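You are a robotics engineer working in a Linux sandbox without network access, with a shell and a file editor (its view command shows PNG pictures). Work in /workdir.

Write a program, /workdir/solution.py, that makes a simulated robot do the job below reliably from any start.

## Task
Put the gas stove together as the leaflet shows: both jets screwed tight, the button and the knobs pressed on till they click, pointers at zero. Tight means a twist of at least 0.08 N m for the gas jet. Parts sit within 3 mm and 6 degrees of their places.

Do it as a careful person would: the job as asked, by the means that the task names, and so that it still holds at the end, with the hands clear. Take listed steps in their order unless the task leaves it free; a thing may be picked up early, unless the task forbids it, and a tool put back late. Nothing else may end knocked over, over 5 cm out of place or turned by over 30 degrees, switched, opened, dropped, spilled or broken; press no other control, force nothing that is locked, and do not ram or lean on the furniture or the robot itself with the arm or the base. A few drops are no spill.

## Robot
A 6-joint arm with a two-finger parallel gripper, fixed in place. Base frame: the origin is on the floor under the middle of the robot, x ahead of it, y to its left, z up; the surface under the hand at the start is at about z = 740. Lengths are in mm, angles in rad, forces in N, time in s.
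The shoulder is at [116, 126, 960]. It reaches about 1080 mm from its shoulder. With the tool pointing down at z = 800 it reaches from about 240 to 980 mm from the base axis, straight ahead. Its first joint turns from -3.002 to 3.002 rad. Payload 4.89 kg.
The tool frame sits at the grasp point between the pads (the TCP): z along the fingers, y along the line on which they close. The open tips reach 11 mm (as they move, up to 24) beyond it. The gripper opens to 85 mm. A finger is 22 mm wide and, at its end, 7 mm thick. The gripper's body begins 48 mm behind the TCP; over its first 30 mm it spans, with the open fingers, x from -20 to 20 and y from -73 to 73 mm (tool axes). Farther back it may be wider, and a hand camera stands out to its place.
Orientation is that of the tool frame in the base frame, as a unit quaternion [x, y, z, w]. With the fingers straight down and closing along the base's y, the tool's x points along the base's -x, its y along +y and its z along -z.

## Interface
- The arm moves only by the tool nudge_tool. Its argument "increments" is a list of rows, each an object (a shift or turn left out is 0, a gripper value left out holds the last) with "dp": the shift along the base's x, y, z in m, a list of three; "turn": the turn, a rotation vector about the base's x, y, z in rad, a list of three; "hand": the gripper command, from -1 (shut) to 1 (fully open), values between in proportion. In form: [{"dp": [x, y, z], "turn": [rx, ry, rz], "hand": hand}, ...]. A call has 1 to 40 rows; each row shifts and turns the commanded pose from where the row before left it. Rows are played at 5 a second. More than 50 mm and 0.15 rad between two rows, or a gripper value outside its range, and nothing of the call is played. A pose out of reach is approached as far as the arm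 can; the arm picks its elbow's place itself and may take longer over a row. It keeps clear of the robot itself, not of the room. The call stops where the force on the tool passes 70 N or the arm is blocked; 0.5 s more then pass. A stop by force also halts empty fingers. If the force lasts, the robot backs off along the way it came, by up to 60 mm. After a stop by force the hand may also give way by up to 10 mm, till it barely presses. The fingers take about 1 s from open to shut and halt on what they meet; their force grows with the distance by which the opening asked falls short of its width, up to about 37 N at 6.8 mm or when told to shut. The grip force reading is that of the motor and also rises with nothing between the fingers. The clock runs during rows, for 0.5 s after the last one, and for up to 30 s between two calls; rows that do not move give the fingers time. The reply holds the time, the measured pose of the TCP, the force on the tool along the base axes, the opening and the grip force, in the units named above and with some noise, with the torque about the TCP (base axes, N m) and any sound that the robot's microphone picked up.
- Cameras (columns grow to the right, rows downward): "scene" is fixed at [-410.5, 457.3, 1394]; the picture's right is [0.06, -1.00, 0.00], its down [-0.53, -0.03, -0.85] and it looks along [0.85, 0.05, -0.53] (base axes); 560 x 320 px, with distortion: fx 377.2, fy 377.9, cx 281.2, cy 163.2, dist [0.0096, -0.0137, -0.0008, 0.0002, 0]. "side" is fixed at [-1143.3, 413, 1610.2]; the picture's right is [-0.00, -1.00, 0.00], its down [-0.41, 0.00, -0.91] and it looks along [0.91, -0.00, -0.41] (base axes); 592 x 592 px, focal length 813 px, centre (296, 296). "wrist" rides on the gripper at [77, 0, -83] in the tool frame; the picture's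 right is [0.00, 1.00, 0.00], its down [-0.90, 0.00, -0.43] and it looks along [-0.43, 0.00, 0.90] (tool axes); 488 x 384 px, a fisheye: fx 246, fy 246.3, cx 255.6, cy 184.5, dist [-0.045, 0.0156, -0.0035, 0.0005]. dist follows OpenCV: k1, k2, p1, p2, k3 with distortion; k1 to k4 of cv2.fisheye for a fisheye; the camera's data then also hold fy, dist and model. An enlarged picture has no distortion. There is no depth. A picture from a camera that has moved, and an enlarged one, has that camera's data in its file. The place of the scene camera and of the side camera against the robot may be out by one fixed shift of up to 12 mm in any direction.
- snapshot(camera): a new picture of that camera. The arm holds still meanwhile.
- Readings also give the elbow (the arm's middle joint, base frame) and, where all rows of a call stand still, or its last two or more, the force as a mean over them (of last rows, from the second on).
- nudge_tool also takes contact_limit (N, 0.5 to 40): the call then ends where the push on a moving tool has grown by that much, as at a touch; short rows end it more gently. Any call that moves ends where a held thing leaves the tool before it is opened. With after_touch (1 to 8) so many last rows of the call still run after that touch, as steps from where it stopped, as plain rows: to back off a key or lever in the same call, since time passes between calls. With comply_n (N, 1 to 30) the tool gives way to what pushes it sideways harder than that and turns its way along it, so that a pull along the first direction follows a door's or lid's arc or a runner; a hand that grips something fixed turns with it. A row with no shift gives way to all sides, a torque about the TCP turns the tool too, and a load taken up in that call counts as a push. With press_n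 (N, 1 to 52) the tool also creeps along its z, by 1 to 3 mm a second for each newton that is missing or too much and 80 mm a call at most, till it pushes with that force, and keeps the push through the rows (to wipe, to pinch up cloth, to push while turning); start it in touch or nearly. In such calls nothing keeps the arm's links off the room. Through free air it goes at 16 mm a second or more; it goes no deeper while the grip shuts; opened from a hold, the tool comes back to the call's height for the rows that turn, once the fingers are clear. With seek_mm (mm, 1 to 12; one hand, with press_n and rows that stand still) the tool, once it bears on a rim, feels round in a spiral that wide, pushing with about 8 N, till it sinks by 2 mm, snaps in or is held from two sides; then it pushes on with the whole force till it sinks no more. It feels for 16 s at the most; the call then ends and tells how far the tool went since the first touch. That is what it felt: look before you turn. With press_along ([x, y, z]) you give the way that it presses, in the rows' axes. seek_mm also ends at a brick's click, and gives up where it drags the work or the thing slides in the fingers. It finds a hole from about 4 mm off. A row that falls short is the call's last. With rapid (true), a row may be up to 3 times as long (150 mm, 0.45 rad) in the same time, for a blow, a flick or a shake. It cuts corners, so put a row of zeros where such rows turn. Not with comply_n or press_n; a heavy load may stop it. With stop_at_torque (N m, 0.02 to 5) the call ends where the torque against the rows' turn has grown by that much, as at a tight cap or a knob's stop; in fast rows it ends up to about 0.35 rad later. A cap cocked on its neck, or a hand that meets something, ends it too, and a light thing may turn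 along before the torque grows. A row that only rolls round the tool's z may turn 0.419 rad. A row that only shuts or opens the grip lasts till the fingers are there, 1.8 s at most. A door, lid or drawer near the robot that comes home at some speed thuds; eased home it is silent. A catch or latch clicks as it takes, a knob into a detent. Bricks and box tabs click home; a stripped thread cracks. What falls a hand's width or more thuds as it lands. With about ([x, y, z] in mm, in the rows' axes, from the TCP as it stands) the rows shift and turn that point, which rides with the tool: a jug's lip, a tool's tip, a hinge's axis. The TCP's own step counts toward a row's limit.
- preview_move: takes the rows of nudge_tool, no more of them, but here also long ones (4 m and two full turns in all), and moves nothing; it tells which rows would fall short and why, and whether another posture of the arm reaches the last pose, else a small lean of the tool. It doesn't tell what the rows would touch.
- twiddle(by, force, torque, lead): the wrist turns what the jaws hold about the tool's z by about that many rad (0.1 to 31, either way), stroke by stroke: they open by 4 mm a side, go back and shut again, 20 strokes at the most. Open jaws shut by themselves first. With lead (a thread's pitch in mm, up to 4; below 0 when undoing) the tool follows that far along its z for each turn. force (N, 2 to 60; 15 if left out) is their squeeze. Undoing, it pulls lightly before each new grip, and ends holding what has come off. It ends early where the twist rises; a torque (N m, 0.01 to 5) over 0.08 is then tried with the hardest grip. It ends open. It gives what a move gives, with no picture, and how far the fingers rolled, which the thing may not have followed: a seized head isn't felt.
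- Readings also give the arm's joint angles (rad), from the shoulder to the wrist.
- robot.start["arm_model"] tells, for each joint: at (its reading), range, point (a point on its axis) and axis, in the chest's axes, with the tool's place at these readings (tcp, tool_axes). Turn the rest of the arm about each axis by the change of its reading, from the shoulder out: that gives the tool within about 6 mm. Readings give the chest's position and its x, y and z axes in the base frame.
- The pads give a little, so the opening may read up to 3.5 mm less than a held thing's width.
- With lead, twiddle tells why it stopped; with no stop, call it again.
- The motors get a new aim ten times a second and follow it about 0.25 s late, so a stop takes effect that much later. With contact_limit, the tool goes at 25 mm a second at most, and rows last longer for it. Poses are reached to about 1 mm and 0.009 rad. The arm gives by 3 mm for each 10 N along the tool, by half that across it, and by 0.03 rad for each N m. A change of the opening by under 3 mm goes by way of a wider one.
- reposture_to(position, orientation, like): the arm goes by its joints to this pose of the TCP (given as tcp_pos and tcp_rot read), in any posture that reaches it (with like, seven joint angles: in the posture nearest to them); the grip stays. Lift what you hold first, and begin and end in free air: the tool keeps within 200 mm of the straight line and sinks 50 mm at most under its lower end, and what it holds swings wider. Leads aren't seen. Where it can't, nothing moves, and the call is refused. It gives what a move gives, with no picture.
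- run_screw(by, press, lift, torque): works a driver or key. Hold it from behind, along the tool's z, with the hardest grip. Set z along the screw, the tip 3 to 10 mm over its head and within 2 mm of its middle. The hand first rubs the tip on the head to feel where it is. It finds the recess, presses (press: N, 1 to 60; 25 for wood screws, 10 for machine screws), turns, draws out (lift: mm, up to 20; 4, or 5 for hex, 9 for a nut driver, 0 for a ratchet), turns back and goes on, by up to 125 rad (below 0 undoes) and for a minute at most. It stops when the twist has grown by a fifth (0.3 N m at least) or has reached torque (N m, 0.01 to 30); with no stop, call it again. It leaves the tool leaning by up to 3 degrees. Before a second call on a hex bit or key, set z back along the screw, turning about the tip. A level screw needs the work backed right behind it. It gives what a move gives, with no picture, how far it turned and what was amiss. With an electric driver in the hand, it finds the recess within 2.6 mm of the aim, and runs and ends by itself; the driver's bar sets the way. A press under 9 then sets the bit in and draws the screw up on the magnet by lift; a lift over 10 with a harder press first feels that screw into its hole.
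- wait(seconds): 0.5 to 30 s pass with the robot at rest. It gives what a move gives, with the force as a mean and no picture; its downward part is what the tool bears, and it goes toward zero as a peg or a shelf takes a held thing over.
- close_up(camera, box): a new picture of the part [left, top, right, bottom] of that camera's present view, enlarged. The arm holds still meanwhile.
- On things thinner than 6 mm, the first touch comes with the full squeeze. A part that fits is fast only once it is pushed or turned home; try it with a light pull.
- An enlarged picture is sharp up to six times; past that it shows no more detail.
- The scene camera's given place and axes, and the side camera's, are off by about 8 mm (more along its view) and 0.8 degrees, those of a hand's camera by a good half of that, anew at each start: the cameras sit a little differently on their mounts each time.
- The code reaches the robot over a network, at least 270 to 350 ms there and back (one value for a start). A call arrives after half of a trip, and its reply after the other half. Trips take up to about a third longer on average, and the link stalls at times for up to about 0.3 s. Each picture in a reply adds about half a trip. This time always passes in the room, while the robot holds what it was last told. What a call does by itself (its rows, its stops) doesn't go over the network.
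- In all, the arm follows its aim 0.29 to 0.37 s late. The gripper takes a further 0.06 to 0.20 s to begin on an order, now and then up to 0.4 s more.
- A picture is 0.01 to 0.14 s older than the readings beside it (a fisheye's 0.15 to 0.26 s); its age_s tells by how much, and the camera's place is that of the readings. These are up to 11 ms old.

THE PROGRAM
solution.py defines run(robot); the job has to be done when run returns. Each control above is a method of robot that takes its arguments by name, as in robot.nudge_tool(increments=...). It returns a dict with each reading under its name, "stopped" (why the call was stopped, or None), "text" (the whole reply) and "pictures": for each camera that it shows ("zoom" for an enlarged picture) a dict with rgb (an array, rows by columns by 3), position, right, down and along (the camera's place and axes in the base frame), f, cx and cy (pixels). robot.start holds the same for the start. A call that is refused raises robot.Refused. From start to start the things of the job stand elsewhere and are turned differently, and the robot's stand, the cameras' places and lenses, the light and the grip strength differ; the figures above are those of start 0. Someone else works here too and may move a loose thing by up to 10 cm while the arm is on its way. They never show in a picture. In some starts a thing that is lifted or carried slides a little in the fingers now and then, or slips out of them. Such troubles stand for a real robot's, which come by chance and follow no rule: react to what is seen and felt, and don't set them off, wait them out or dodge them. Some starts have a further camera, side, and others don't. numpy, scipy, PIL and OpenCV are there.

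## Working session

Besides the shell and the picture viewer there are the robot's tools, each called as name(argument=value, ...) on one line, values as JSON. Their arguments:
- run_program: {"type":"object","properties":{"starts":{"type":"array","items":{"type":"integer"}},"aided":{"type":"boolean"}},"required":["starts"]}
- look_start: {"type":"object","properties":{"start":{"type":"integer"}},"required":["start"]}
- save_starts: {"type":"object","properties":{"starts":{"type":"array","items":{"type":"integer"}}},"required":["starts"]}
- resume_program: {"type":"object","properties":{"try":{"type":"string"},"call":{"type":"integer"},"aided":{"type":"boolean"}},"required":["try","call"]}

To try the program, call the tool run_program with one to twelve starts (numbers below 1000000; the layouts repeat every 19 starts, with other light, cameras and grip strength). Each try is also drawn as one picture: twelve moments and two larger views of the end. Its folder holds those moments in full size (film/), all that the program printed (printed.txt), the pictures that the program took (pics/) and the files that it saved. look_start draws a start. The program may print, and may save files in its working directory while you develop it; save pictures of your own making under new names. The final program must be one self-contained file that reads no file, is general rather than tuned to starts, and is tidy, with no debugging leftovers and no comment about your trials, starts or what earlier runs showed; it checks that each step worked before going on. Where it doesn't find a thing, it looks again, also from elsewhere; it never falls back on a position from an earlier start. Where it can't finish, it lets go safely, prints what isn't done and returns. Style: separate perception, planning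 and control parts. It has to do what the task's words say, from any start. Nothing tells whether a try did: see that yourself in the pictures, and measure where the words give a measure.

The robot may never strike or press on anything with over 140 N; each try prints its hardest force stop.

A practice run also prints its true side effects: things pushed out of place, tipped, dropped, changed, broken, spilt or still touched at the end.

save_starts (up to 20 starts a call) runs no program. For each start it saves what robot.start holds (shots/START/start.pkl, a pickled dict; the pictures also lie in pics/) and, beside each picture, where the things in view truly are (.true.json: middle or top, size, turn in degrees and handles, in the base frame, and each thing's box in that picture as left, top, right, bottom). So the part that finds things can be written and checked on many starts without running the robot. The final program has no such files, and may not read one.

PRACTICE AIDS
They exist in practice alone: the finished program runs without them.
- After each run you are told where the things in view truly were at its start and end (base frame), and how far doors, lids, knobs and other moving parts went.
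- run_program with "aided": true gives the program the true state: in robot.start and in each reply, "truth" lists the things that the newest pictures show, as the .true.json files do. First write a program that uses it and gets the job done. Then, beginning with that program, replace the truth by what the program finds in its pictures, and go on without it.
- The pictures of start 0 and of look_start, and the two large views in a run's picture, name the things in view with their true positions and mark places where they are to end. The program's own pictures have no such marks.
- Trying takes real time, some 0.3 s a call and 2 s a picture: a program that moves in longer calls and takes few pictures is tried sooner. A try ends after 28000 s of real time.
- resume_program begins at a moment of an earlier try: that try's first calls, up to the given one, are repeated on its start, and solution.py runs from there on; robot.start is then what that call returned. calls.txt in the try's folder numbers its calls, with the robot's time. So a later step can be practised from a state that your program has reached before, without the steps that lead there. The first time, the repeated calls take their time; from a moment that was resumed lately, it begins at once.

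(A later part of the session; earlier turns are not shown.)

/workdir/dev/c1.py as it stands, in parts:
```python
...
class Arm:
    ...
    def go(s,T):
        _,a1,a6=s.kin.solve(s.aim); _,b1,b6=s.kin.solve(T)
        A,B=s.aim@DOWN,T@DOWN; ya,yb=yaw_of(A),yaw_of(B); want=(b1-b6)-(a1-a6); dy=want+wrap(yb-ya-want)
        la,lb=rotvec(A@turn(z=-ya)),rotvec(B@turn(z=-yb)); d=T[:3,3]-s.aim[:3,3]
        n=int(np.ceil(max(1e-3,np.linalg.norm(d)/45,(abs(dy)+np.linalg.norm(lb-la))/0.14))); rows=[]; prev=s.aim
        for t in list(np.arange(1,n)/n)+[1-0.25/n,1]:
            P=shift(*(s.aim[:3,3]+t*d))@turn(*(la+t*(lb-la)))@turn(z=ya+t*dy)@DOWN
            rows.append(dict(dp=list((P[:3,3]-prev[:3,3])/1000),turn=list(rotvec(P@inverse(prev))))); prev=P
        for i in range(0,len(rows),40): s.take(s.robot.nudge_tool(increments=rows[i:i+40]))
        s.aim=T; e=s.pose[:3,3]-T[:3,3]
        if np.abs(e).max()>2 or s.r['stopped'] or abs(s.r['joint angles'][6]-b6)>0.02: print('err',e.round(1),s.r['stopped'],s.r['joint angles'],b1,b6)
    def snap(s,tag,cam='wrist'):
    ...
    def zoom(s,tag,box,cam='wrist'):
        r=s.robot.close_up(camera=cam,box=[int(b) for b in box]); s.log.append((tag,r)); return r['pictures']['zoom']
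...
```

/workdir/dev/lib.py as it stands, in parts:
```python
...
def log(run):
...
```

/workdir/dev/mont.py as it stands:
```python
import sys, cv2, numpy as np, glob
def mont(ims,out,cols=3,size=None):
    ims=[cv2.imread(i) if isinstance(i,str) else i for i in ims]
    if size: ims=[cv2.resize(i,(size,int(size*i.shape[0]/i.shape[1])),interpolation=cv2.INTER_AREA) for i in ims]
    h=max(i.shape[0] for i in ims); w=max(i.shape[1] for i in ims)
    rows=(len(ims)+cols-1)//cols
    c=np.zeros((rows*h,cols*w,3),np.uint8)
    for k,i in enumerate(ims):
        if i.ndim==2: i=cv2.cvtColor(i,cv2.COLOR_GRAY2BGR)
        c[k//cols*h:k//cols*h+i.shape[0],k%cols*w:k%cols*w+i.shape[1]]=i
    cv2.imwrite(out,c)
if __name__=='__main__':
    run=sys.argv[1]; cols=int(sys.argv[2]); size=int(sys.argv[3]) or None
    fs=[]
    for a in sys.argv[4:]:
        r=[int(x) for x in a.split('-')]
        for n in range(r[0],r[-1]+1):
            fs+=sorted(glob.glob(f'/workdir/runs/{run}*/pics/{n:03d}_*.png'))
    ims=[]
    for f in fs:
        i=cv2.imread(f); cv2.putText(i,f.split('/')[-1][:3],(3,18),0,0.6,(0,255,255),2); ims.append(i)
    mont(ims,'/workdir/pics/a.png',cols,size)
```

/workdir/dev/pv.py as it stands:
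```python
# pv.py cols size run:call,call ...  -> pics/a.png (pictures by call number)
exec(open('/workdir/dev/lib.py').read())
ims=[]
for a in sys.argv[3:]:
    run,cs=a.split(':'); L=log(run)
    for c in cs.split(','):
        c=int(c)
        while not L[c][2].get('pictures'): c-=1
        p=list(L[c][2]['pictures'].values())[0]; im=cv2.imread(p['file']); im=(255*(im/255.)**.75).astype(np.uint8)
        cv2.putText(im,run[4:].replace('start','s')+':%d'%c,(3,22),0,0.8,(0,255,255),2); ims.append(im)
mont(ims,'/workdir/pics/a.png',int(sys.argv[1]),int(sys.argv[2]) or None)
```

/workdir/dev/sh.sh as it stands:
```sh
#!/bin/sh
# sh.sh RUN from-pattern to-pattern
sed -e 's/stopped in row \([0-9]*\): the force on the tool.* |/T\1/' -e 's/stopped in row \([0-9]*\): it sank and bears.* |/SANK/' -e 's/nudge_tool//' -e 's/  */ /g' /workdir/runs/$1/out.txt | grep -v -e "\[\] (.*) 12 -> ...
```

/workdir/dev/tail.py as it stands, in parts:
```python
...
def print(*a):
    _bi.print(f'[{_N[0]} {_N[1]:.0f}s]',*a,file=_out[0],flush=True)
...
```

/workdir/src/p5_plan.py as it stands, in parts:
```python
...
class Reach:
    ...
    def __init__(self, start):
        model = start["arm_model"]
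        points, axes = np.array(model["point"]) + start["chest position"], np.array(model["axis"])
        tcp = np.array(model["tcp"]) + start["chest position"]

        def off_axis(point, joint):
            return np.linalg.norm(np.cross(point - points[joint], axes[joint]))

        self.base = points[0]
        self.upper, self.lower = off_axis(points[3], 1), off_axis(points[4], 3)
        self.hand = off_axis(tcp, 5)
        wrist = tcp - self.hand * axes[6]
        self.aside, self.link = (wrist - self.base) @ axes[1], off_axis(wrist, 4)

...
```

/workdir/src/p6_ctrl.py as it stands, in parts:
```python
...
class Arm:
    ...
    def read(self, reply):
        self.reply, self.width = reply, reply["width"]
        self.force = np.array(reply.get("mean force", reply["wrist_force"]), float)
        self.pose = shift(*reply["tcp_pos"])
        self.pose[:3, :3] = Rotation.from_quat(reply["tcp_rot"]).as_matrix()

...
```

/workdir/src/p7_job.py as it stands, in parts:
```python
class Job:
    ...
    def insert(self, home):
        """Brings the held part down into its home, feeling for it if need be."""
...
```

```bash
cd /workdir && ls runs | tail -20; ls runs/013_start1 runs/013_start1/film; cat dev/mkstate.py; head -c 1500 dev/state.py; echo; dev/sh.sh 013_start1 "" "" 170 | head -220
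```

```text
010_start6
010_start7
010_start8
010_start9
011_start7
012_start0
012_start12
012_start13
012_start16
012_start17
012_start3
013_start0
013_start1
013_start16
013_start17
014_start0
014_start13
014_start16
014_start17
014_start3
runs/013_start1:
calls.txt
film
film.png
log.pkl
out.txt
pics
printed.txt
solution.py

runs/013_start1/film:
00_0s.png
01_25s.png
02_64s.png
03_88s.png
04_138s.png
05_179s.png
06_300s.png
07_414s.png
08_523s.png
09_664s.png
10_869s.png
11_1036s.png
# mkstate.py runs... -> dev/state.py (practice only: skips the survey)
exec(open('/workdir/dev/t_sur.py').read().split("if __name__")[0])
import base64,zlib
S=[]
for run in sys.argv[1:]:
    f=f'/workdir/dev/cache_st_{run}.pkl'
    if not os.path.exists(f):
        j,views,P=survey(run); w=j.world
        w.leaflet=find_leaflet(views,w.table); w.rims=find_rims(views,w.table); j.take_stock(views)
        key=np.r_[j.robot.start['tcp_pos'],j.robot.start['pictures']['scene']['position']]
        pickle.dump(dict(run=run,key=key,eye=(j.eye.mount,j.eye.bias,j.eye.error),stove=w.stove,specks=j.specks.astype(np.float32),leaflet=w.leaflet,rims=w.rims,loose=[(p.kind.name,p.pose) for p in w.loose]),open(f,'wb'))
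    S.append(pickle.load(open(f,'rb')))
open('/workdir/dev/state.py','w').write('''

import base64,zlib,pickle
_S=pickle.loads(zlib.decompress(base64.b64decode(%r)))
KINDS={k.name:k for k,_ in STEPS}
def _prepare(j):
    key=np.r_[j.robot.start['tcp_pos'],j.robot.start['pictures']['scene']['position']]
    s=min(_S,key=lambda s:np.linalg.norm(s['key']-key)); assert np.linalg.norm(s['key']-key)<3
    j.start_no=int(s['run'].split('start')[1])
    j.eye.mount,j.eye.bias,j.eye.error=s['eye']; j.set_stove(s['stove']); j.specks=s['specks'].astype(float); w=j.world
    w.leaflet,w.rims=s['leaflet'],s['rims']; w.loose=[Part(KINDS[n],p) for n,p in s['loose']]
    w.note_racks()
Job.prepare=_prepare
'''%base64.b64encode(zlib.compress(pickle.dumps(S))))


import base64,zlib,pickle
_S=pickle.loads(zlib.decompress(base64.b64decode(b'eJysnXlADd///2/aN0mhFG1S0r0t9iz33jOyVUq27LRJSFpshRbalKSFiiwtlOySJW73TJGUsossJS2KRFmS+tV5jY/v7+3Tm7fPuz/e74fXvObMa86cc+bMnOe8rp9YLJslwur6WxSjvzlGP1zUw9stJlzG2GTYEk+vZR5exjHhoiudNsaE93XzXu2+kbPEYY2HE2e19yqvFcs8PJZ1bpBb4uHksMbN08vD28ErJjomXJx4xoRLujmCS3SMBWt7DCViHxMcYxujbyFiIbE9xkUqXNzRa6O7U9cuPZxHx4SGwFbRcJFxMdOnT5/W0flH/mPB8oqxD6WMSZy+gTzy/xfzcouLOv9sd8G/j26Ef8f4wr8LYnkxnbuFizptdIpxkXSR6YrBRe57BGIWYkExLsqhlB9r/rqIQbJTBXfu513Lr2oQxBxRcxP6PxFEPrEe7jJ6Jq9Aec3ijo5GLmu37QG1nIkClvbM/gdcxwv8xCSnVQZ4C1gFpn6JG7W4A+t2z8Sd+118uH30taoG7hhPYfiNE7NyWX/7947bFeXP8YluJ9GpdAy7xV15FXMDaxrUbY/Xcb8Idt9ZO61Z8N/3+nFW+1tP48+dUUtXWzqL91/MberpZF5wbbEgsteYxPaMesHW0+s2SU1eLOgjni3+uNOvX/VFo3jv9YLclsu3o8QUeX2GxKv4JyzmOh06fn7UxvXchCncmrJOv/lrj44ay+rD+52zCu5sC55ea9b9ff0rZvUtCXv1ilu0Z2fzg9k13O9lvHj0bMzaa368YrALejF+37f3sroU6Dtzy0+RtHc1mc5IvSqd51tHhPxWpOESnu5ODis9fw7UqncPC9HOSBU72+jwH23Upc9/aaHokQqLdf/yGORtvRd1Fb51yGlh4fJ4wmfFKtHS59GEtSvkqHGnIwn3ftCIdrsCT1+4BH+8Q3wMhiR38GMnELuBUYU6jhu8g7BW+ABq3bgA4l9aWYsuyQK/KmtHocN9CO+KWYbSJwGPQTx8Sh58ajzK+bOPrSPcdkaVFvniT/jCzKG0603ggZtK8P6lqwm/i3BGhmYzCUfP+YLp5wvA31SHCkjgEz5deFaoN34a4YR+2pTiAyPCSdpfcN3mSYQfXz2PpTaAf9roW9h1JXCtsz+23Tya8HuHMNy4iLBB/SYLtDpzMLGLf0pG0W0D4LihZ5HpelXCa65FoEspwGqPWlHjzl6EQ/olIpuTwCbLdan7faUID8sMQJ/SwP5oszpWqlKG+lklS2+dCOX3LDdGknvAf6GJKjWc1c7vYl2jPfiUGez7xkeKKpNvIXbPF77Csm/fujhDdnQlMuv/kth5bdnIWBy4NrYAv/Sr72ID1Q5NqkP8KrGf0TCkpROaCd9Kj0NWHgLiYyt7UjAxsoCUGR2rRGlonCA+JYtz0NJ35
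[1 3s] == overview 
[46 94s] study_stove -> None (600.5 -82.7 785.9 y-88.5 t0.0) err (-0.3 -1.0 8.0 y0.3 t0.3)
[46 94s] notch_on_top [] (681.1 -492.5 745.9 y2.0 t0.0) -> -1.18 
[46 94s] notch_on_top [] (679.4 -452.4 745.9 y1.9 t0.0) -> 1.04 
[46 94s] notch_on_top [] (744.8 332.7 745.9 y13.2 t0.0) -> 0.00 
[46 94s] notch_on_top [] (753.8 293.7 745.9 y13.2 t0.0) -> 0.00 
[46 94s] == mount drip dish (-90.0 0.0 0.0 y0.0 t0.0)
[49 123s] fit_standing drip dish [] (702.2 187.6 739.9 y0.0 t0.0) 10 -> [(701.9 188.0 739.9 y0.0 t0.0) 0.91] 
[53 134s] take -> None w 5.1 tool (657.1 162.3 808.2 y-60.1 t0.2)
[55 138s] follow_stove (600.5 -82.7 785.9 y-88.5 t0.0) -> (600.5 -82.7 785.9 y-88.5 t0.0) 
[56 138s] fit_held drip dish (585.4 -43.6 872.0 y-13.6 t0.2) (-0.5 52.7 38.4 y-60.0 t0.3) -> [(-0.6 41.9 58.1 y-60.0 t22.1) 0.72] 
[58 147s] {'contact_limit': 3} z 823.5 F [-0.6, -0.5, 0.2] w 4.8 | T16 
[58 147s] insert -> None over -0.6
[62 154s] fit_seated drip dish (598.2 7.3 785.9 y-88.5 t0.0) -> [0.40 0.94] 
[62 154s] == mount drip dish (90.0 0.0 0.0 y0.0 t0.0)
[65 161s] fit_standing drip dish [] (686.9 -360.4 739.9 y0.0 t0.0) 10 -> [(688.4 -360.8 739.9 y0.0 t0.0) 0.90] 
[69 173s] take -> None w 5.8 tool (701.2 -310.4 807.7 y-15.1 t0.2)
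[72 178s] follow_stove (600.5 -82.7 785.9 y-88.5 t0.0) -> (600.5 -82.7 785.9 y-88.5 t0.0) 
[73 178s] fit_held drip dish (615.4 -122.8 869.0 y-13.7 t0.0) (-0.4 -52.7 37.4 y-15.1 t0.2) -> [(-0.4 -43.3 55.4 y-15.2 t20.4) 0.68] 
[75 187s] {'contact_limit': 3} z 822.5 F [0.4, 0.2, 0.4] w 5.4 | T16 
[75 187s] insert -> None over -0.2
[79 192s] fit_seated drip dish (602.8 -172.7 785.9 y-88.5 t0.0) -> [-0.20 0.92] 
[79 192s] == mount gas jet (-90.0 0.0 0.0 y0.0 t0.0)
[81 198s] fit_standing gas jet [] (338.8 11.1 739.9 y0.0 t0.0) 10 -> [(338.4 12.1 739.9 y2.7 t0.0) 0.93] 
[81 198s] fit_standing button [] (338.8 11.1 739.9 y0.0 t0.0) 10 -> [(334.0 12.2 739.9 y0.0 t0.0) 0.40] 
[85 208s] take -> None w 18.0 tool (338.5 12.7 797.7 y2.7 t0.1)
[87 214s] follow_stove (600.5 -82.7 785.9 y-88.5 t0.0) -> (600.5 -82.7 785.9 y-88.5 t0.0) 
[88 214s] fit_held gas jet (597.8 6.1 868.1 y136.6 t0.1) (-0.6 0.0 27.5 y0.0 t0.1) -> [(-0.5 0.0 27.5 y0.0 t0.1) 0.81] 
[90 220s] {'contact_limit': 3} z 833.7 F [-0.7, -0.2, 0.9] w 18.0 | T7 
[91 222s] {'press_n': 5} z 833.7 F [-0.6, 1.2, 5.3] w 18.0 | | 
[91 222s] insert -> None over 3.3
[92 231s] {'press_n': 4} z 832.6 F [-1.0, -0.9, 3.5] w 18.0 | | 
[96 300s] twiddle {'by': 31, 'force': 20, 'torque': 0.14, 'lead': 1.0} z 828.8 F [-0.3, 0.2, -0.1] w 27.4 | the twist at the wrist rose to the torque asked for | 
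[100 306s] fit_seated gas jet (598.2 7.3 802.9 y-88.5 t0.0) -> [0.10 0.89] 
[100 306s] == mount gas jet (90.0 0.0 0.0 y0.0 t0.0)
[102 311s] fit_standing gas jet [] (407.2 -292.8 739.9 y0.0 t0.0) 10 -> [(407.6 -293.4 739.9 y26.0 t0.0) 0.83] 
[102 311s] fit_standing button [] (407.2 -292.8 739.9 y0.0 t0.0) 10 -> [(406.9 -294.0 739.9 y0.0 t0.0) 0.38] 
[106 322s] take -> None w 18.2 tool (408.0 -293.2 797.1 y-34.1 t0.2)
[108 329s] follow_stove (600.5 -82.7 785.9 y-88.5 t0.0) -> (600.5 -82.7 785.9 y-88.5 t0.0) 
[109 329s] fit_held gas jet (602.2 -173.1 868.3 y106.4 t0.5) (0.3 -0.0 27.9 y-60.1 t0.2) -> [(1.6 0.2 24.9 y-60.1 t1.0) 0.47] 
[111 334s] {'contact_limit': 3} z 832.8 F [0.7, -0.2, 0.2] w 17.5 | T6 
[112 336s] {'press_n': 5} z 832.7 F [-1.0, 0.7, 4.7] w 17.5 | | 
[112 336s] insert -> None over 4.9
[113 345s] {'press_n': 4} z 831.4 F [1.0, 2.7, 4.5] w 17.5 | | 
[117 414s] twiddle {'by': 31, 'force': 20, 'torque': 0.14, 'lead': 1.0} z 829.0 F [-0.2, 0.5, 0.0] w 26.2 | the twist at the wrist rose to the torque asked for | 
[121 420s] fit_seated gas jet (602.8 -172.7 802.9 y-88.5 t0.0) -> [0.40 0.83] 
[121 420s] == mount mixer tube (-90.0 0.0 0.0 y0.0 t0.0)
[123 426s] fit_standing mixer tube [] (342.3 151.5 739.9 y0.0 t0.0) 10 -> [(342.2 150.9 739.9 y0.0 t0.0) 0.80] 
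[127 438s] take -> None w 30.0 tool (341.2 150.5 813.7 y-0.0 t0.2)
[130 444s] follow_stove (600.5 -82.7 785.9 y-88.5 t0.0) -> (600.5 -82.7 785.9 y-88.5 t0.0) 
[131 444s] fit_held mixer tube (595.4 7.4 892.0 y-13.4 t0.5) (-0.4 0.0 43.6 y-0.0 t0.2) -> [(-0.4 -0.2 43.6 y0.0 t0.2) 0.66] 
[133 453s] {'contact_limit': 3} z 835.4 F [1.6, 0.6, -0.7] w 30.0 | T23 
[133 453s] insert -> None over 0.9
[137 459s] fit_seated mixer tube (598.2 7.3 790.9 y-88.5 t0.0) -> [-1.40 0.72] 
[137 459s] == mount mixer tube (90.0 0.0 0.0 y0.0 t0.0)
[140 468s] fit_standing mixer tube [] (575.0 -589.8 739.9 y0.0 t0.0) 10 -> [(575.2 -588.1 739.9 y0.0 t0.0) 0.63] 
[144 479s] take -> None w 29.0 tool (575.7 -587.6 813.7 y-59.9 t0.1)
[147 486s] follow_stove (600.5 -82.7 785.9 y-88.5 t0.0) -> (600.5 -82.7 785.9 y-88.5 t0.0) 
[148 486s] fit_held mixer tube (601.5 -170.8 893.0 y-28.6 t0.5) (-0.9 0.0 43.8 y-59.9 t0.1) -> [(-1.8 -0.0 47.1 y-59.9 t0.6) 0.66] 
[150 494s] {'contact_limit': 3} z 844.6 F [1.8, -0.2, -0.1] w 28.4 | T20 
[151 496s] {'press_n': 6} z 839.9 F [3.9, -1.6, 1.0] w 28.4 | | 
[152 515s] {'press_n': 8, 'seek_mm': 3} z 834.5 F [5.4, 3.7, 9.9] w 28.4 | | 
[152 515s] insert -> None over -3.5
[158 524s] fit_seated mixer tube (602.8 -172.7 790.9 y-88.5 t0.0) -> [-0.20 0.70] 
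[158 524s] == mount large flame crown (-90.0 0.0 0.0 y0.0 t0.0)
[161 530s] fit_standing large flame crown [] (403.8 -63.5 739.9 y0.0 t0.0) 10 -> [(405.1 -63.2 739.9 y0.0 t0.0) 0.91] 
[163 537s] {'contact_limit': 5} z 779.8 F [0.2, 0.1, 1.2] w 69.8 | T5 
[164 539s] the fingers met something on their way to the large flame crown
[165 540s] == mount large flame crown (-90.0 0.0 0.0 y0.0 t0.0)
[167 543s] fit_standing large flame crown [] (405.1 -63.2 739.9 y0.0 t0.0) 10 -> [(399.4 -57.4 739.9 y0.0 t0.0) 0.06] 
[167 543s] the large flame crown is not where it was seen
[167 543s] == overview 
[189 577s] notch_on_top [] (681.0 -492.2 745.9 y2.0 t0.0) -> -1.17 
[189 577s] notch_on_top [] (679.3 -452.2 745.9 y1.9 t0.0) -> 0.25 
[189 577s] notch_on_top [] (753.7 293.5 745.9 y13.2 t0.0) -> 0.00 
[189 577s] notch_on_top [] (744.7 332.4 745.9 y13.2 t0.0) -> 0.00 
[192 593s] fit_standing large flame crown [] (403.0 -5.8 739.9 y0.0 t0.0) 10 -> [(402.9 -4.7 739.9 y0.0 t0.0) 0.91] 
[196 603s] take -> None w 57.3 tool (403.7 -4.8 801.8 y-0.0 t0.2)
[198 607s] follow_stove (600.5 -82.7 785.9 y-88.5 t0.0) -> (600.5 -82.7 785.9 y-88.5 t0.0) 
[199 607s] fit_held large flame crown (598.8 6.8 893.5 y-13.6 t0.2) (1.0 0.0 32.3 y-0.0 t0.2) -> [(0.9 -0.1 32.3 y-0.0 t0.2) 0.88] 
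[201 614s] {'contact_limit': 3} z 855.5 F [-0.6, -0.2, -0.8] w 57.3 | T10 
[201 614s] insert -> None over 0.3
[205 620s] fit_seated large flame crown (598.2 7.3 822.9 y-88.5 t0.0) -> [2.20 0.72] 
[205 620s] == mount small flame crown (90.0 0.0 0.0 y0.0 t0.0)
[208 628s] fit_standing small flame crown [] (527.7 -455.6 739.9 y0.0 t0.0) 10 -> [(528.1 -456.0 739.9 y0.0 t0.0) 0.86] 
[212 639s] take -> None w 42.3 tool (529.0 -455.8 804.4 y-60.0 t0.3)
[215 645s] follow_stove (600.5 -82.7 785.9 y-88.5 t0.0) -> (600.5 -82.7 785.9 y-88.5 t0.0) 
[216 645s] fit_held small flame crown (604.1 -173.8 896.7 y-28.5 t0.2) (0.4 0.0 34.9 y-60.0 t0.3) -> [(0.4 -0.4 34.9 y-60.0 t0.3) 0.78] 
[218 652s] {'contact_limit': 3} z 857.7 F [0.0, 0.0, 0.4] w 42.3 | T10 
[218 652s] insert -> None over -0.1
[222 658s] fit_seated small flame crown (602.8 -172.7 822.9 y-88.5 t0.0) -> [1.60 0.83] 
[222 658s] == mount large burner cap (-90.0 0.0 0.0 y0.0 t0.0)
[224 664s] fit_standing large burner cap [] (492.9 281.4 739.9 y0.0 t0.0) 10 -> [(493.2 283.4 739.9 y0.0 t0.0) 0.93] 
[228 675s] take -> None w 57.4 tool (492.5 283.1 796.4 y15.1 t0.2)
[231 681s] follow_stove (600.5 -82.7 785.9 y-88.5 t0.0) -> (600.5 -82.7 785.9 y-88.5 t0.0) 
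[232 681s] fit_held large burner cap (596.3 6.6 904.1 y-13.4 t0.4) (-0.8 0.0 26.5 y15.1 t0.2) -> [(-1.0 -0.3 27.2 y15.1 t0.6) 0.78] 
[234 688s] {'contact_limit': 3} z 867.6 F [0.3, 0.6, -2.8] w 57.4 | T9 
[234 688s] insert -> None over -0.5
[238 694s] fit_seated large burner cap (598.2 7.3 840.9 y-88.5 t0.0) -> [0.10 0.81] 
[238 694s] == mount small burner cap (90.0 0.0 0.0 y0.0 t0.0)
[241 701s] fit_standing small burner cap [] (345.9 -287.0 739.9 y0.0 t0.0) 10 -> [(345.8 -286.1 739.9 y0.0 t0.0) 0.88] 
[245 712s] take -> None w 44.1 tool (346.3 -285.9 799.3 y-60.2 t0.2)
[246 715s] {} z 905.2 F [0.3, 0.7, -0.3] w 0.0 | stopped in row 8: the held thing left the tool; the commanded pose is | 
[246 715s] the move ended early: stopped in row 8: the held thing left the tool; the commanded pose is now the measured one
[249 720s] == mount lower pan bar (-90.0 0.0 0.0 y45.0 t0.0)
[252 728s] fit_standing lower pan bar [] (753.7 293.5 745.9 y13.2 t0.0) 10 -> [(754.2 294.2 745.9 y13.1 t0.0) 0.89] 
[252 728s] notch_on_top [] (754.2 294.2 745.9 y13.1 t0.0) -> 2.32 
[256 739s] take -> None w 6.0 tool (754.1 293.5 881.0 y13.3 t0.1)
[259 745s] follow_stove (600.5 -82.7 785.9 y-88.5 t0.0) -> (600.5 -82.7 785.9 y-88.5 t0.0) 
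[260 745s] fit_held lower pan bar (595.5 6.9 938.7 y-43.4 t0.4) (-1.7 0.0 105.2 y0.1 t0.3) -> [(-0.3 -0.2 105.2 y0.1 t0.3) 0.55] 
[262 752s] {'contact_limit': 3} z 898.2 F [-0.7, 0.6, -0.9] w 6.0 | T11 
[263 754s] {'press_n': 6} z 897.4 F [-0.8, 0.1, 2.4] w 6.0 | | 
[264 771s] {'press_n': 8, 'seek_mm': 3} z 896.7 F [-5.0, 5.6, 5.5] w 6.0 | | 
[264 771s] the lower pan bar does not go home
[268 778s] == mount lower pan bar (90.0 0.0 0.0 y45.0 t0.0)
[271 784s] fit_standing lower pan bar [] (679.3 -452.2 745.9 y1.9 t0.0) 10 -> [(679.9 -451.9 745.9 y2.1 t0.0) 0.89] 
[271 784s] notch_on_top [] (679.9 -451.9 745.9 y2.1 t0.0) -> 3.56 
[275 796s] take -> None w 6.1 tool (680.1 -452.8 880.5 y2.2 t0.5)
[277 800s] follow_stove (600.5 -82.7 785.9 y-88.5 t0.0) -> (600.5 -82.7 785.9 y-88.5 t0.0) 
[278 800s] fit_held lower pan bar (602.7 -173.4 937.5 y-43.4 t0.9) (0.6 0.0 105.0 y0.1 t0.5) -> [(1.6 -0.3 105.0 y0.1 t0.5) 0.58] 
[280 808s] {'contact_limit': 3} z 891.1 F [0.0, -0.2, -2.5] w 6.1 | T16 
[280 808s] insert -> None over 0.2
[285 815s] fit_seated lower pan bar (602.8 -172.7 785.9 y-43.5 t0.0) -> [15.10 0.75] 
[285 815s] == mount upper pan bar (-90.0 0.0 0.0 y-45.0 t0.0)
[288 823s] fit_standing upper pan bar [] (744.7 332.4 745.9 y13.2 t0.0) 10 -> [(745.3 332.5 745.9 y13.3 t0.0) 0.76] 
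[288 823s] notch_on_top [] (745.3 332.5 745.9 y13.3 t0.0) -> -6.08 
[292 835s] take -> None w 6.1 tool (705.9 323.3 881.1 y13.4 t0.3)
[295 842s] follow_stove (600.5 -82.7 785.9 y-88.5 t0.0) -> (600.5 -82.7 785.9 y-88.5 t0.0) 
[296 842s] fit_held upper pan bar (572.2 -21.8 939.1 y46.3 t0.2) (-40.6 0.0 105.3 y0.1 t0.3) -> [(-41.8 -0.4 105.3 y0.1 t0.3) 0.59] 
[298 850s] {'contact_limit': 3} z 891.5 F [0.4, 1.1, -2.5] w 6.1 | T16 
[298 850s] insert -> None over 0.2
[302 857s] fit_seated upper pan bar (598.2 7.3 785.9 y-133.5 t0.0) -> [7.30 0.89] 
[302 857s] == mount upper pan bar (90.0 0.0 0.0 y-45.0 t0.0)
[304 863s] fit_standing upper pan bar [] (681.0 -492.2 745.9 y2.0 t0.0) 10 -> [(681.5 -491.7 745.9 y2.1 t0.0) 0.89] 
[304 863s] notch_on_top [] (681.5 -491.7 745.9 y2.1 t0.0) -> -3.63 
[308 875s] take -> None w 6.1 tool (700.7 -491.5 881.0 y2.1 t0.3)
[310 881s] follow_stove (600.5 -82.7 785.9 y-88.5 t0.0) -> (600.5 -82.7 785.9 y-88.5 t0.0) 
[311 881s] fit_held upper pan bar (615.6 -159.4 936.9 y46.3 t0.3) (19.5 0.0 104.8 y-0.0 t0.3) -> [(13.4 -0.3 109.5 y-0.0 t2.8) 0.59] 
[313 887s] {'contact_limit': 3} z 901.6 F [0.3, -0.1, -1.5] w 6.1 | T10 
[314 889s] {'press_n': 6} z 890.7 F [-0.2, 0.2, -1.5] w 6.1 | | 
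[314 889s] insert -> None over -0.1
[318 895s] fit_seated upper pan bar (602.8 -172.7 785.9 y-133.5 t0.0) -> [4.90 0.64] 
[318 895s] == mount button (0.0 -95.0 0.0 y0.0 t0.0)
[321 902s] fit_standing gas jet [] (438.9 -377.7 739.9 y0.0 t0.0) 10 -> [(443.5 -377.3 739.9 y46.1 t0.0) 0.32] 
[321 902s] fit_standing button [] (438.9 -377.7 739.9 y0.0 t0.0) 10 -> [(438.8 -378.4 739.9 y0.0 t0.0) 0.93] 
[325 913s] take -> None w 18.7 tool (438.9 -378.4 799.4 y0.2 t0.2)
[327 918s] follow_stove (600.5 -82.7 785.9 y-88.5 t0.0) -> (600.5 -82.7 785.9 y-88.5 t0.0) 
[328 918s] fit_held button (505.6 -85.6 862.3 y1.5 t0.4) (0.0 0.0 29.3 y0.2 t0.2) -> [(0.1 -0.1 29.3 y0.2 t0.2) 0.79] 
[330 925s] {'contact_limit': 3} z 819.3 F [0.6, -0.9, -0.8] w 18.7 | T13 snap
[330 925s] insert -> None over 0.1
[335 932s] fit_seated button (505.6 -85.1 789.9 y-88.5 t0.0) -> [0.10 0.95] 
[335 932s] == mount knob (-90.0 -95.0 0.0 y0.0 t0.0)
[337 939s] fit_standing knob [] (492.2 192.0 739.9 y0.0 t0.0) 10 -> [(492.2 192.2 739.9 y-100.4 t0.0) 0.76] 
[341 951s] take -> None w 8.2 tool (492.5 191.4 811.2 y-10.3 t0.1)
[344 956s] follow_stove (600.5 -82.7 785.9 y-88.5 t0.0) -> (600.5 -82.7 785.9 y-88.5 t0.0) 
[345 956s] fit_held knob (504.2 4.3 875.2 y1.3 t0.4) (1.0 0.0 40.9 y90.1 t0.1) -> [(0.8 -0.2 40.9 y90.1 t0.1) 0.63] 
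[347 962s] {'contact_limit': 3} z 839.8 F [-0.3, 0.6, 0.6] w 8.2 | T8 
[348 964s] {'press_n': 12} z 830.7 F [-5.0, 3.4, 14.6] w 8.2 | | snap
[348 964s] insert -> None over -0.1
[354 973s] fit_seated knob (503.2 4.8 789.9 y-88.5 t0.0) -> [-0.20 0.85] 
[354 973s] == mount knob (90.0 -95.0 0.0 y0.0 t0.0)
[357 982s] fit_standing knob [] (525.3 -325.0 739.9 y0.0 t0.0) 10 -> [(524.4 -324.6 739.9 y173.7 t0.0) 0.79] 
[361 992s] take -> None w 7.7 tool (525.4 -325.3 809.5 y83.7 t0.2)
[365 1005s] follow_stove (600.5 -82.7 785.9 y-88.5 t0.0) -> (600.5 -82.7 785.9 y-88.5 t0.0) 
[366 1005s] fit_held knob (508.0 -177.1 871.0 y-178.6 t0.5) (-0.8 0.0 39.7 y-90.0 t0.2) -> [(0.2 0.3 39.7 y-90.0 t0.2) 0.59] 
[369 1012s] {'contact_limit': 3} z 842.6 F [1.3, 1.1, -0.3] w 7.7 | T5 
[370 1014s] {'press_n': 12} z 833.0 F [3.1, 4.2, 1.5] w 7.7 | | 
[371 1016s] {'press_n': 12, 'seek_mm': 3} z 831.1 F [1.3, 0.3, 0.2] w 7.7 | SANK snap
[371 1016s] insert -> None over 1.5
[377 1025s] fit_seated knob (507.9 -175.1 789.9 y-88.5 t0.0) -> [0.10 0.80] 
```

```bash
cd /workdir && ls runs/013_start1/pics | tail -5; ls runs/013_start1/pics | grep -c true; cat runs/013_start1/printed.txt | head; python3 - <<'E'
exec(open('/workdir/dev/lib.py').read())
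L=log('013_start1')
for c in (58,96,246,330,348,371): print(c,L[c][0],L[c][2]['text'][:700].replace('\n',' | '),'\n', {k:v for k,v in L[c][2].items() if k not in('text','pictures','tcp_pos','tcp_rot','chest axes','chest position','joint angles','elbow')},'\n')
E
ls shots | head -30; python3 -c "
import json,glob
f=sorted(glob.glob('/workdir/shots/0/pics/*wrist*true.json'))[0]; print(open(f).read()[:1500])"
```

```text
411_zoom.png
423_zoom.json
423_zoom.png
426_zoom.json
426_zoom.png
0
58 nudge_tool time: 147.3 | tcp_pos: [584.6, -51.5, 823.5] | tcp_rot: [0.115, 0.975, 0.19, 0.02] | wrist_force: [-0.6, -0.5, 0.2] | wrist_torque: [-0.02, 0.01, 0.03] | width: 4.8 | finger_force: 22.7 | joint angles: [-0.529, 0.363, 0.0, 2.066, 2.307, 1.206, -0.316] | elbow: [195.1, -69.6, 1356.9] | joints allow a turn about the tool's z of: [3.316, -2.618] | chest position: [-0.0, 0.0, 960.0] | chest axes: [[1.0, 0.0, 0.0], [0.0, 1.0, 0.0], [0.0, 0.0, 1.0]] | stopped in row 16: the force on the tool changed by as much as was asked; the commanded pose now lies on the row's line, as far along as the tool got 
 {'stopped': "stopped in row 16: the force on the tool changed by as much as was asked; the commanded pose now lies on the row's line, as far along as the tool got", 'time': 147.3, 'wrist_force': [-0.6, -0.5, 0.2], 'wrist_torque': [-0.02, 0.01, 0.03], 'width': 4.8, 'finger_force': 22.7, "joints allow a turn about the tool's z of": [3.316, -2.618], 'stopped in row 16': "the force on the tool changed by as much as was asked; the commanded pose now lies on the row's line, as far along as the tool got"} 

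96 twiddle time: 299.5 | tcp_pos: [598.0, 7.4, 828.8] | tcp_rot: [0.186, 0.983, 0.002, 0.0] | wrist_force: [-0.3, 0.2, -0.1] | mean force: [0.09, -0.06, 0.06] | wrist_torque: [0.04, 0.0, -0.03] | width: 27.4 | finger_force: 0.0 | joint angles: [-0.239, 0.367, 0.0, 2.019, 2.386, 1.567, 0.134] | elbow: [211.0, -28.6, 1357.0] | chest position: [-0.0, 0.0, 960.0] | chest axes: [[1.0, 0.0, 0.0], [0.0, 1.0, 0.0], [0.0, 0.0, 1.0]] | fingers rolled: 13.631 | strokes: 7 | stopped: the twist at the wrist rose to the torque asked for 
 {'stopped': 'the twist at the wrist rose to the torque asked for', 'time': 299.5, 'wrist_force': [-0.3, 0.2, -0.1], 'mean force': [0.09, -0.06, 0.06], 'wrist_torque': [0.04, 0.0, -0.03], 'width': 27.4, 'finger_force': 0.0, 'fingers rolled': 13.631, 'strokes': 7} 

246 nudge_tool time: 714.7 | tcp_pos: [358.8, -278.2, 905.2] | tcp_rot: [0.487, 0.873, -0.001, 0.0] | wrist_force: [0.3, 0.7, -0.3] | wrist_torque: [-0.06, -0.02, 0.0] | width: 0.0 | finger_force: 20.2 | joint angles: [-1.086, -0.063, 0.0, 2.283, 2.22, 1.571, -0.068] | elbow: [52.9, 26.4, 1382.3] | joints allow a turn about the tool's z of: [2.967, -2.967] | chest position: [0.8, 0.4, 960.0] | chest axes: [[1.0, 0.0004, -0.0007], [-0.0004, 1.0, -0.0004], [0.0007, 0.0004, 1.0]] | stopped in row 8: the held thing left the tool; the commanded pose is now the measured one 
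 {'stopped': 'stopped in row 8: the held thing left the tool; the commanded pose is now the measured one', 'time': 714.7, 'wrist_force': [0.3, 0.7, -0.3], 'wrist_torque': [-0.06, -0.02, 0.0], 'width': 0.0, 'finger_force': 20.2, "joints allow a turn about the tool's z of": [2.967, -2.967], 'stopped in row 8': 'the held thing left the tool; the commanded pose is now the measured one'} 

330 nudge_tool time: 924.9 | tcp_pos: [505.6, -84.9, 819.3] | tcp_rot: [-0.013, 1.0, 0.002, 0.002] | wrist_force: [0.6, -0.9, -0.8] | wrist_torque: [-0.01, 0.05, -0.01] | width: 18.7 | finger_force: 24.8 | joint angles: [-0.49, 0.229, 0.0, 2.265, 2.494, 1.566, -0.518] | elbow: [144.7, -39.0, 1375.8] | joints allow a turn about the tool's z of: [3.491, -2.443] | chest position: [-0.1, 0.1, 959.9] | chest axes: [[1.0, 0.0, 0.0], [0.0, 1.0, 0.0], [0.0, 0.0, 1.0]] | heard: snap | stopped in row 13: the force on the tool changed by as much as was asked; the commanded pose now lies on the row's line, as far along as the tool got 
 {'stopped': "stopped in row 13: the force on the tool changed by as much as was asked; the commanded pose now lies on the row's line, as far along as the tool got", 'time': 924.9, 'wrist_force': [0.6, -0.9, -0.8], 'wrist_torque': [-0.01, 0.05, -0.01], 'width': 18.7, 'finger_force': 24.8, "joints allow a turn about the tool's z of": [3.491, -2.443], 'heard': 'snap', 'stopped in row 13': "the force on the tool changed by as much as was asked; the commanded pose now lies on the row's line, as far along as the tool got"} 

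348 nudge_tool time: 964.1 | tcp_pos: [504.4, 5.3, 830.7] | tcp_rot: [-0.016, 1.0, -0.001, -0.002] | wrist_force: [-5.0, 3.4, 14.6] | mean force: [-2.8, 2.24, 6.52] | wrist_torque: [0.08, 0.13, -0.04] | width: 8.2 | finger_force: 25.1 | joint angles: [-0.293, 0.187, 0.0, 2.276, 2.459, 1.574, -0.325] | elbow: [140.8, -16.1, 1377.4] | joints allow a turn about the tool's z of: [3.316, -2.618] | chest position: [-0.4, 0.2, 959.9] | chest axes: [[1.0, 0.0, 0.0003], [0.0, 1.0, -0.0001], [-0.0003, 0.0001, 1.0]] | heard: snap 
 {'stopped': None, 'time': 964.1, 'wrist_force': [-5.0, 3.4, 14.6], 'mean force': [-2.8, 2.24, 6.52], 'wrist_torque': [0.08, 0.13, -0.04], 'width': 8.2, 'finger_force': 25.1, "joints allow a turn about the tool's z of": [3.316, -2.618], 'heard': 'snap'} 

371 nudge_tool time: 1016.3 | tcp_pos: [509.4, -174.6, 831.1] | tcp_rot: [1.0, 0.012, -0.011, 0.003] | wrist_force: [1.3, 0.3, 0.2] | mean force: [1.78, 3.81, 7.83] | wrist_torque: [0.02, 0.0, 0.01] | width: 7.7 | finger_force: 24.8 | joint angles: [-0.644, 0.264, 0.0, 2.162, 2.412, 1.588, 2.475] | elbow: [155.1, -61.0, 1366.7] | joints allow a turn about the tool's z of: [0.524, -5.411] | the tool went since the first touch: [0.9, 0.8, -0.9] | chest position: [-0.1, 0.1, 959.9] | chest axes: [[1.0, 0.0, 0.0], [0.0, 1.0, 0.0], [0.0, 0.0, 1.0]] | heard: snap | stopped in row 3: it sank and bears again, or is held from two sides; the commanded pose is now the measured one 
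 {'stopped': 'stopped in row 3: it sank and bears again, or is held from two sides; the commanded pose is now the measured one', 'time': 1016.3, 'wrist_force': [1.3, 0.3, 0.2], 'mean force': [1.78, 3.81, 7.83], 'wrist_torque': [0.02, 0.0, 0.01], 'width': 7.7, 'finger_force': 24.8, "joints allow a turn about the tool's z of": [0.524, -5.411], 'the tool went since the first touch': [0.9, 0.8, -0.9], 'heard': 'snap', 'stopped in row 3': 'it sank and bears again, or is held from two sides; the commanded pose is now the measured one'} 

0
1
10
11
12
13
14
15
16
17
18
2
3
4
5
6
7
8
9
{"time_s": 0.0, "things": [{"name": "gas stove body", "centre": [527.0, 476.0, 775.0], "size": [360.0, 227.0, 70.0], "yaw": -47.0, "tilt": 0, "foot_top_z": [740.0, 810.0], "box": [421, 10, 524, 186]}, {"name": "drip dish", "centre": [389.0, 709.0, 749.0], "size": [110.0, 110.0, 19.0], "yaw": -42.0, "tilt": 0, "foot_top_z": [740.0, 759.0]}, {"name": "mixer tube", "centre": [286.0, 556.0, 760.0], "size": [30.0, 29.0, 40.0], "yaw": 157.0, "tilt": 0, "foot_top_z": [740.0, 780.0]}, {"name": "large flame crown", "centre": [146.0, 642.0, 752.0], "size": [58.0, 58.0, 24.0], "yaw": 115.0, "tilt": 0, "foot_top_z": [740.0, 764.0]}, {"name": "large burner cap", "centre": [362.0, 356.0, 747.0], "size": [58.0, 57.0, 14.0], "yaw": -82.0, "tilt": 0, "foot_top_z": [740.0, 754.0], "box": [457, 4, 492, 48]}, {"name": "lower pan bar", "centre": [286.0, 800.0, 793.0], "size": [153.0, 6.0, 95.0], "yaw": 50.0, "tilt": 0, "foot_top_z": [746.0, 841.0]}, {"name": "upper pan bar", "centre": [255.0, 825.0, 793.0], "size": [153.0, 6.0, 95.0], "yaw": 50.0, "tilt": 0, "foot_top_z": [746.0, 841.0]}, {"name": "drip dish", "centre": [788.0, 374.0, 749.0], "size": [110.0, 110.0, 19.0], "yaw": -46.0, "tilt": 0, "foot_top_z": [740.0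, 759.0], "box": [438, 186, 471, 230]}, {"name": "mixer tube", "centre": [459.0, 230.0, 760.0], "size": [30.0, 29.0, 40.0], "yaw": 89.0, "tilt": 0, "foot_top_z": [740.0, 780.0], "box": [425, 34, 459, 68]}, {"name": "small flame crown", "centre": [844.0, 115.0, 752.0], "size": [44.0, 4
```

```bash
cd /workdir && python3 dev/pv.py 3 520 013_start1:4,10,16 013_start17:4,10,16
```

```text
(no output)
```

View /workdir/pics/a.png

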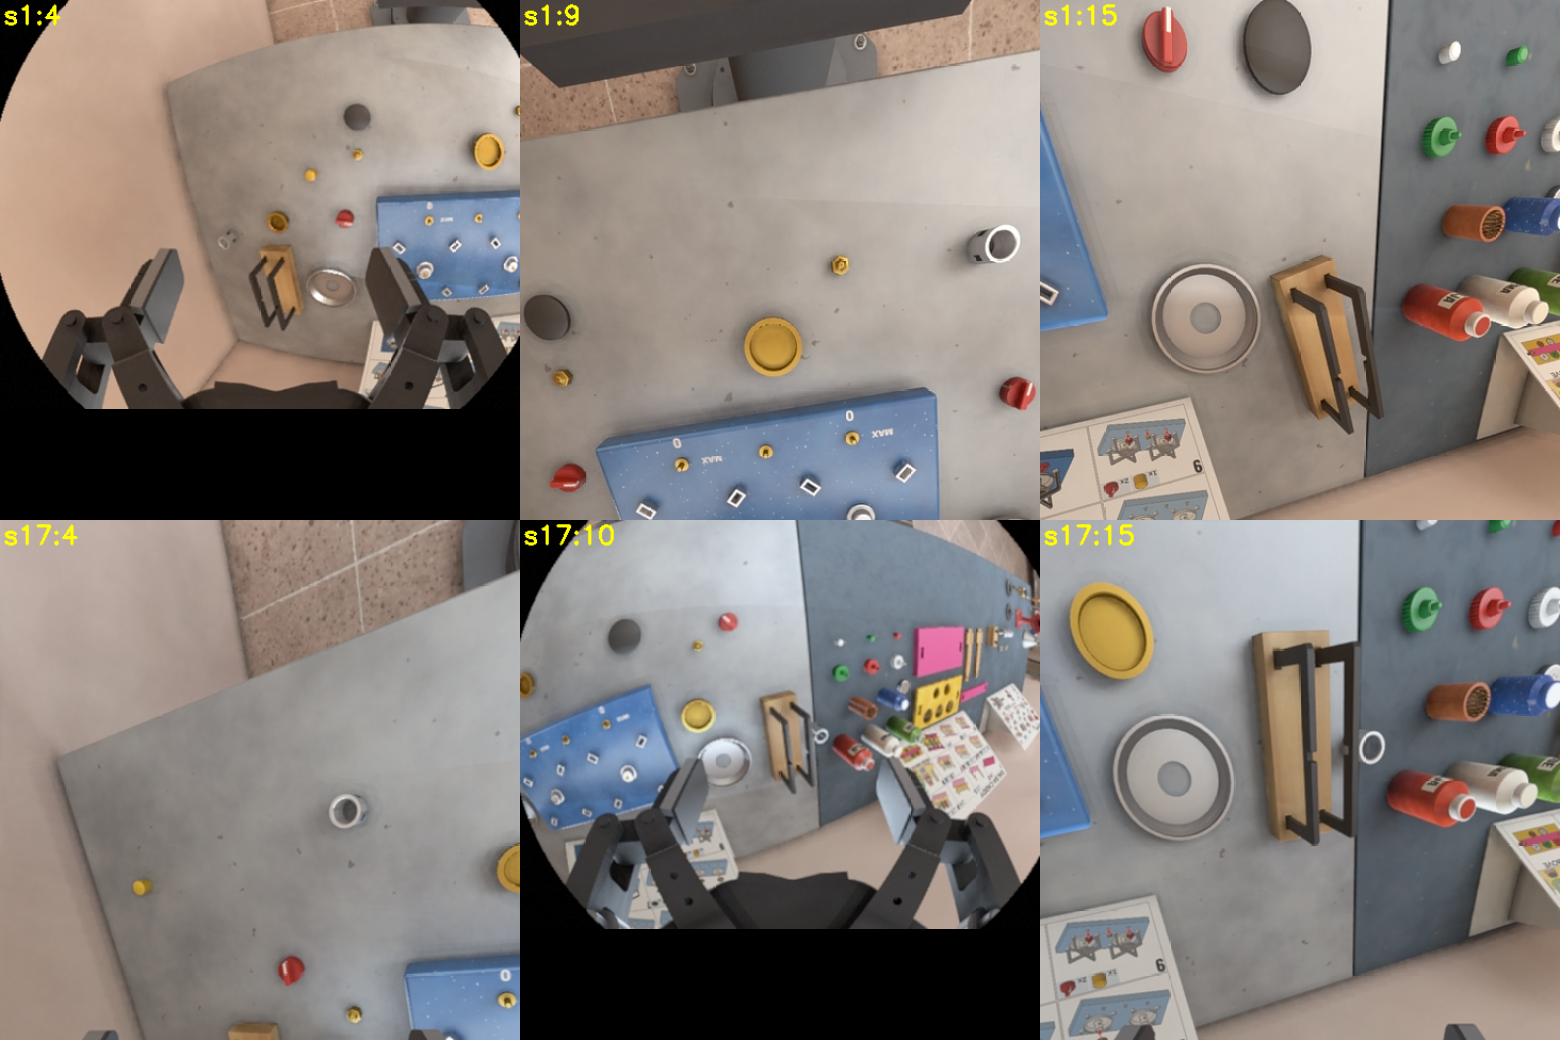

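```bash
cd /workdir && ls pics dev; ls runs | tr '\n' ' '; grep -l -i leaf dev/*.py
```

```text
dev:
base.py
build.sh
c1.py
cache_012_start0.pkl
cache_012_start12.pkl
cache_012_start13.pkl
cache_012_start17.pkl
cache_012_start3.pkl
cache_013_start0.pkl
cache_013_start1.pkl
cache_013_start16.pkl
cache_013_start17.pkl
cache_st_012_start12.pkl
cache_st_012_start13.pkl
cache_st_012_start3.pkl
cache_st_013_start0.pkl
cache_st_013_start1.pkl
cache_st_013_start16.pkl
cache_st_013_start17.pkl
cal0.py
cal010.pkl
e1.py
e2.py
e3.py
e4.py
e5.py
e6.py
e7.py
e8.py
ed.py
geo.py
held.py
lib.py
m1.py
m2.py
m3.py
m4.py
m5.py
m6.py
mkstate.py
mont.py
only_survey.py
pv.py
sh.sh
state.py
t_cal.py
t_marks.py
t_sur.py
t_sur0.py
tail.py
v1.py
v2.py
x004.npy
x_bars.py

pics:
a.png
b.png
c.png
m1.png
m2.png
002_start0 003_start0 004_start0 005_start0 006_start0 007_start0 008_start0 009_start13 009_start3 009_start9 010_start0 010_start1 010_start10 010_start11 010_start2 010_start3 010_start4 010_start5 010_start6 010_start7 010_start8 010_start9 011_start7 012_start0 012_start12 012_start13 012_start16 012_start17 012_start3 013_start0 013_start1 013_start16 013_start17 014_start0 014_start13 014_start16 014_start17 014_start3 dev/c1.py
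dev/e4.py
dev/m4.py
dev/mkstate.py
dev/only_survey.py
dev/state.py
dev/t_sur.py
dev/t_sur0.py
```

```bash
cd /workdir && ls runs/002_start0/pics runs/003_start0/pics | tr '\n' ' '; python3 - <<'E'
import glob,cv2,sys
sys.path.insert(0,'/workdir/dev')
from mont import mont
fs=sorted(glob.glob('/workdir/runs/002_start0/pics/*.png'))+sorted(glob.glob('/workdir/runs/003_start0/pics/*.png'))
ims=[]
for f in fs[:48]:
    im=cv2.imread(f); cv2.putText(im,f[14:17]+f[-13:-4],(3,40),0,1.4,(0,0,255),3); ims.append(im)
mont(ims,'/workdir/pics/a.png',8,170)
E
```

```text
runs/002_start0/pics: 000_scene.json 000_scene.png 000_side.json 000_side.png 000_wrist.json 000_wrist.png 001_zoom.json 001_zoom.png 002_zoom.json 002_zoom.png 003_zoom.json 003_zoom.png 004_zoom.json 004_zoom.png 005_zoom.json 005_zoom.png 006_zoom.json 006_zoom.png 007_zoom.json 007_zoom.png  runs/003_start0/pics: 000_scene.json 000_scene.png 000_side.json 000_side.png 000_wrist.json 000_wrist.png 004_wrist.json 004_wrist.png 005_zoom.json 005_zoom.png 006_zoom.json 006_zoom.png 007_zoom.json 007_zoom.png 008_zoom.json 008_zoom.png 010_wrist.json 010_wrist.png 012_zoom.json 012_zoom.png 013_zoom.json 013_zoom.png 014_zoom.json 014_zoom.png 
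```

View /workdir/pics/a.png

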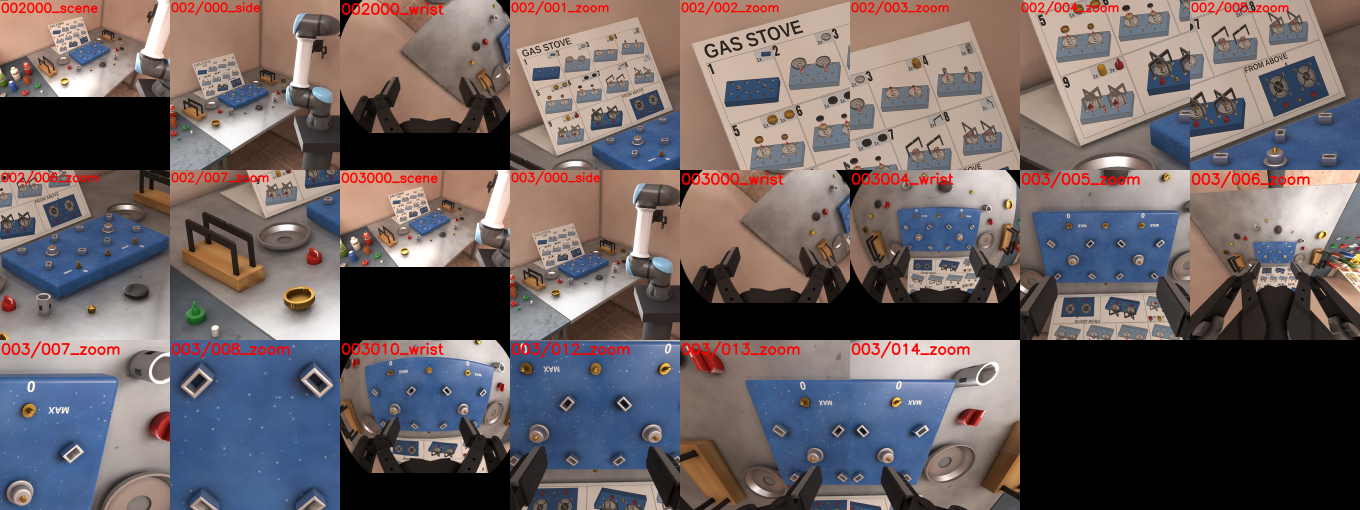

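```bash
cd /workdir && python3 - <<'E'
import glob,cv2,sys
sys.path.insert(0,'/workdir/dev')
from mont import mont
fs=sorted(glob.glob('/workdir/runs/00[45]_start0/pics/*zoom.png'))
ims=[]
for f in fs[:70]:
    im=cv2.imread(f); cv2.putText(im,f[16:17]+f[-13:-9],(3,60),0,2.2,(0,0,255),5); ims.append(im)
print(len(fs))
mont(ims,'/workdir/pics/a.png',12,110)
E
```

```text
34
```

View /workdir/pics/a.png

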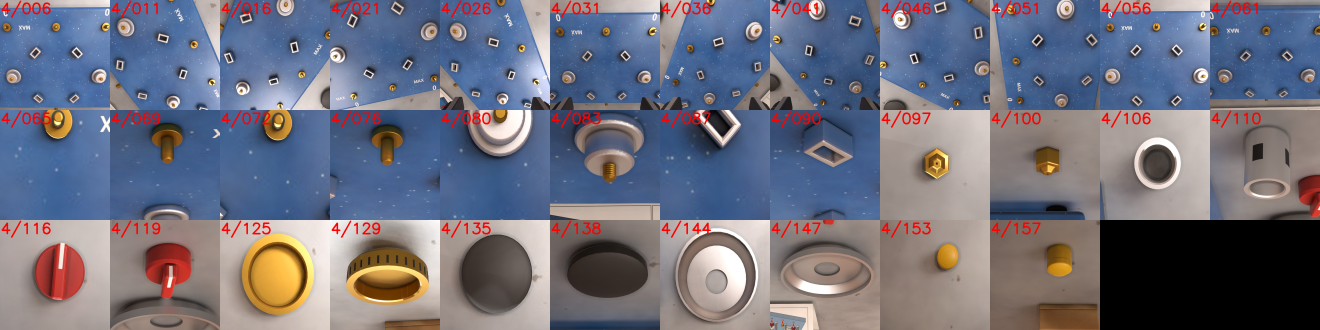

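```bash
cd /workdir && python3 - <<'E'
import glob,cv2,sys
sys.path.insert(0,'/workdir/dev')
from mont import mont
for r in ('006_start0','007_start0','008_start0','012_start0'):
    print(r,len(glob.glob(f'/workdir/runs/{r}/pics/*.png')))
fs=sorted(glob.glob('/workdir/runs/012_start0/pics/*zoom.png'))[-4:]+sorted(glob.glob('/workdir/runs/005_start0/pics/*.png'))[-4:]
ims=[]
for f in fs[:70]:
    im=cv2.imread(f); cv2.putText(im,f[15:17]+f[-13:-9],(3,30),0,1,(0,0,255),2); ims.append(im)
mont(ims,'/workdir/pics/a.png',4,380)
E
```

```text
006_start0 34
007_start0 16
008_start0 11
012_start0 26
```

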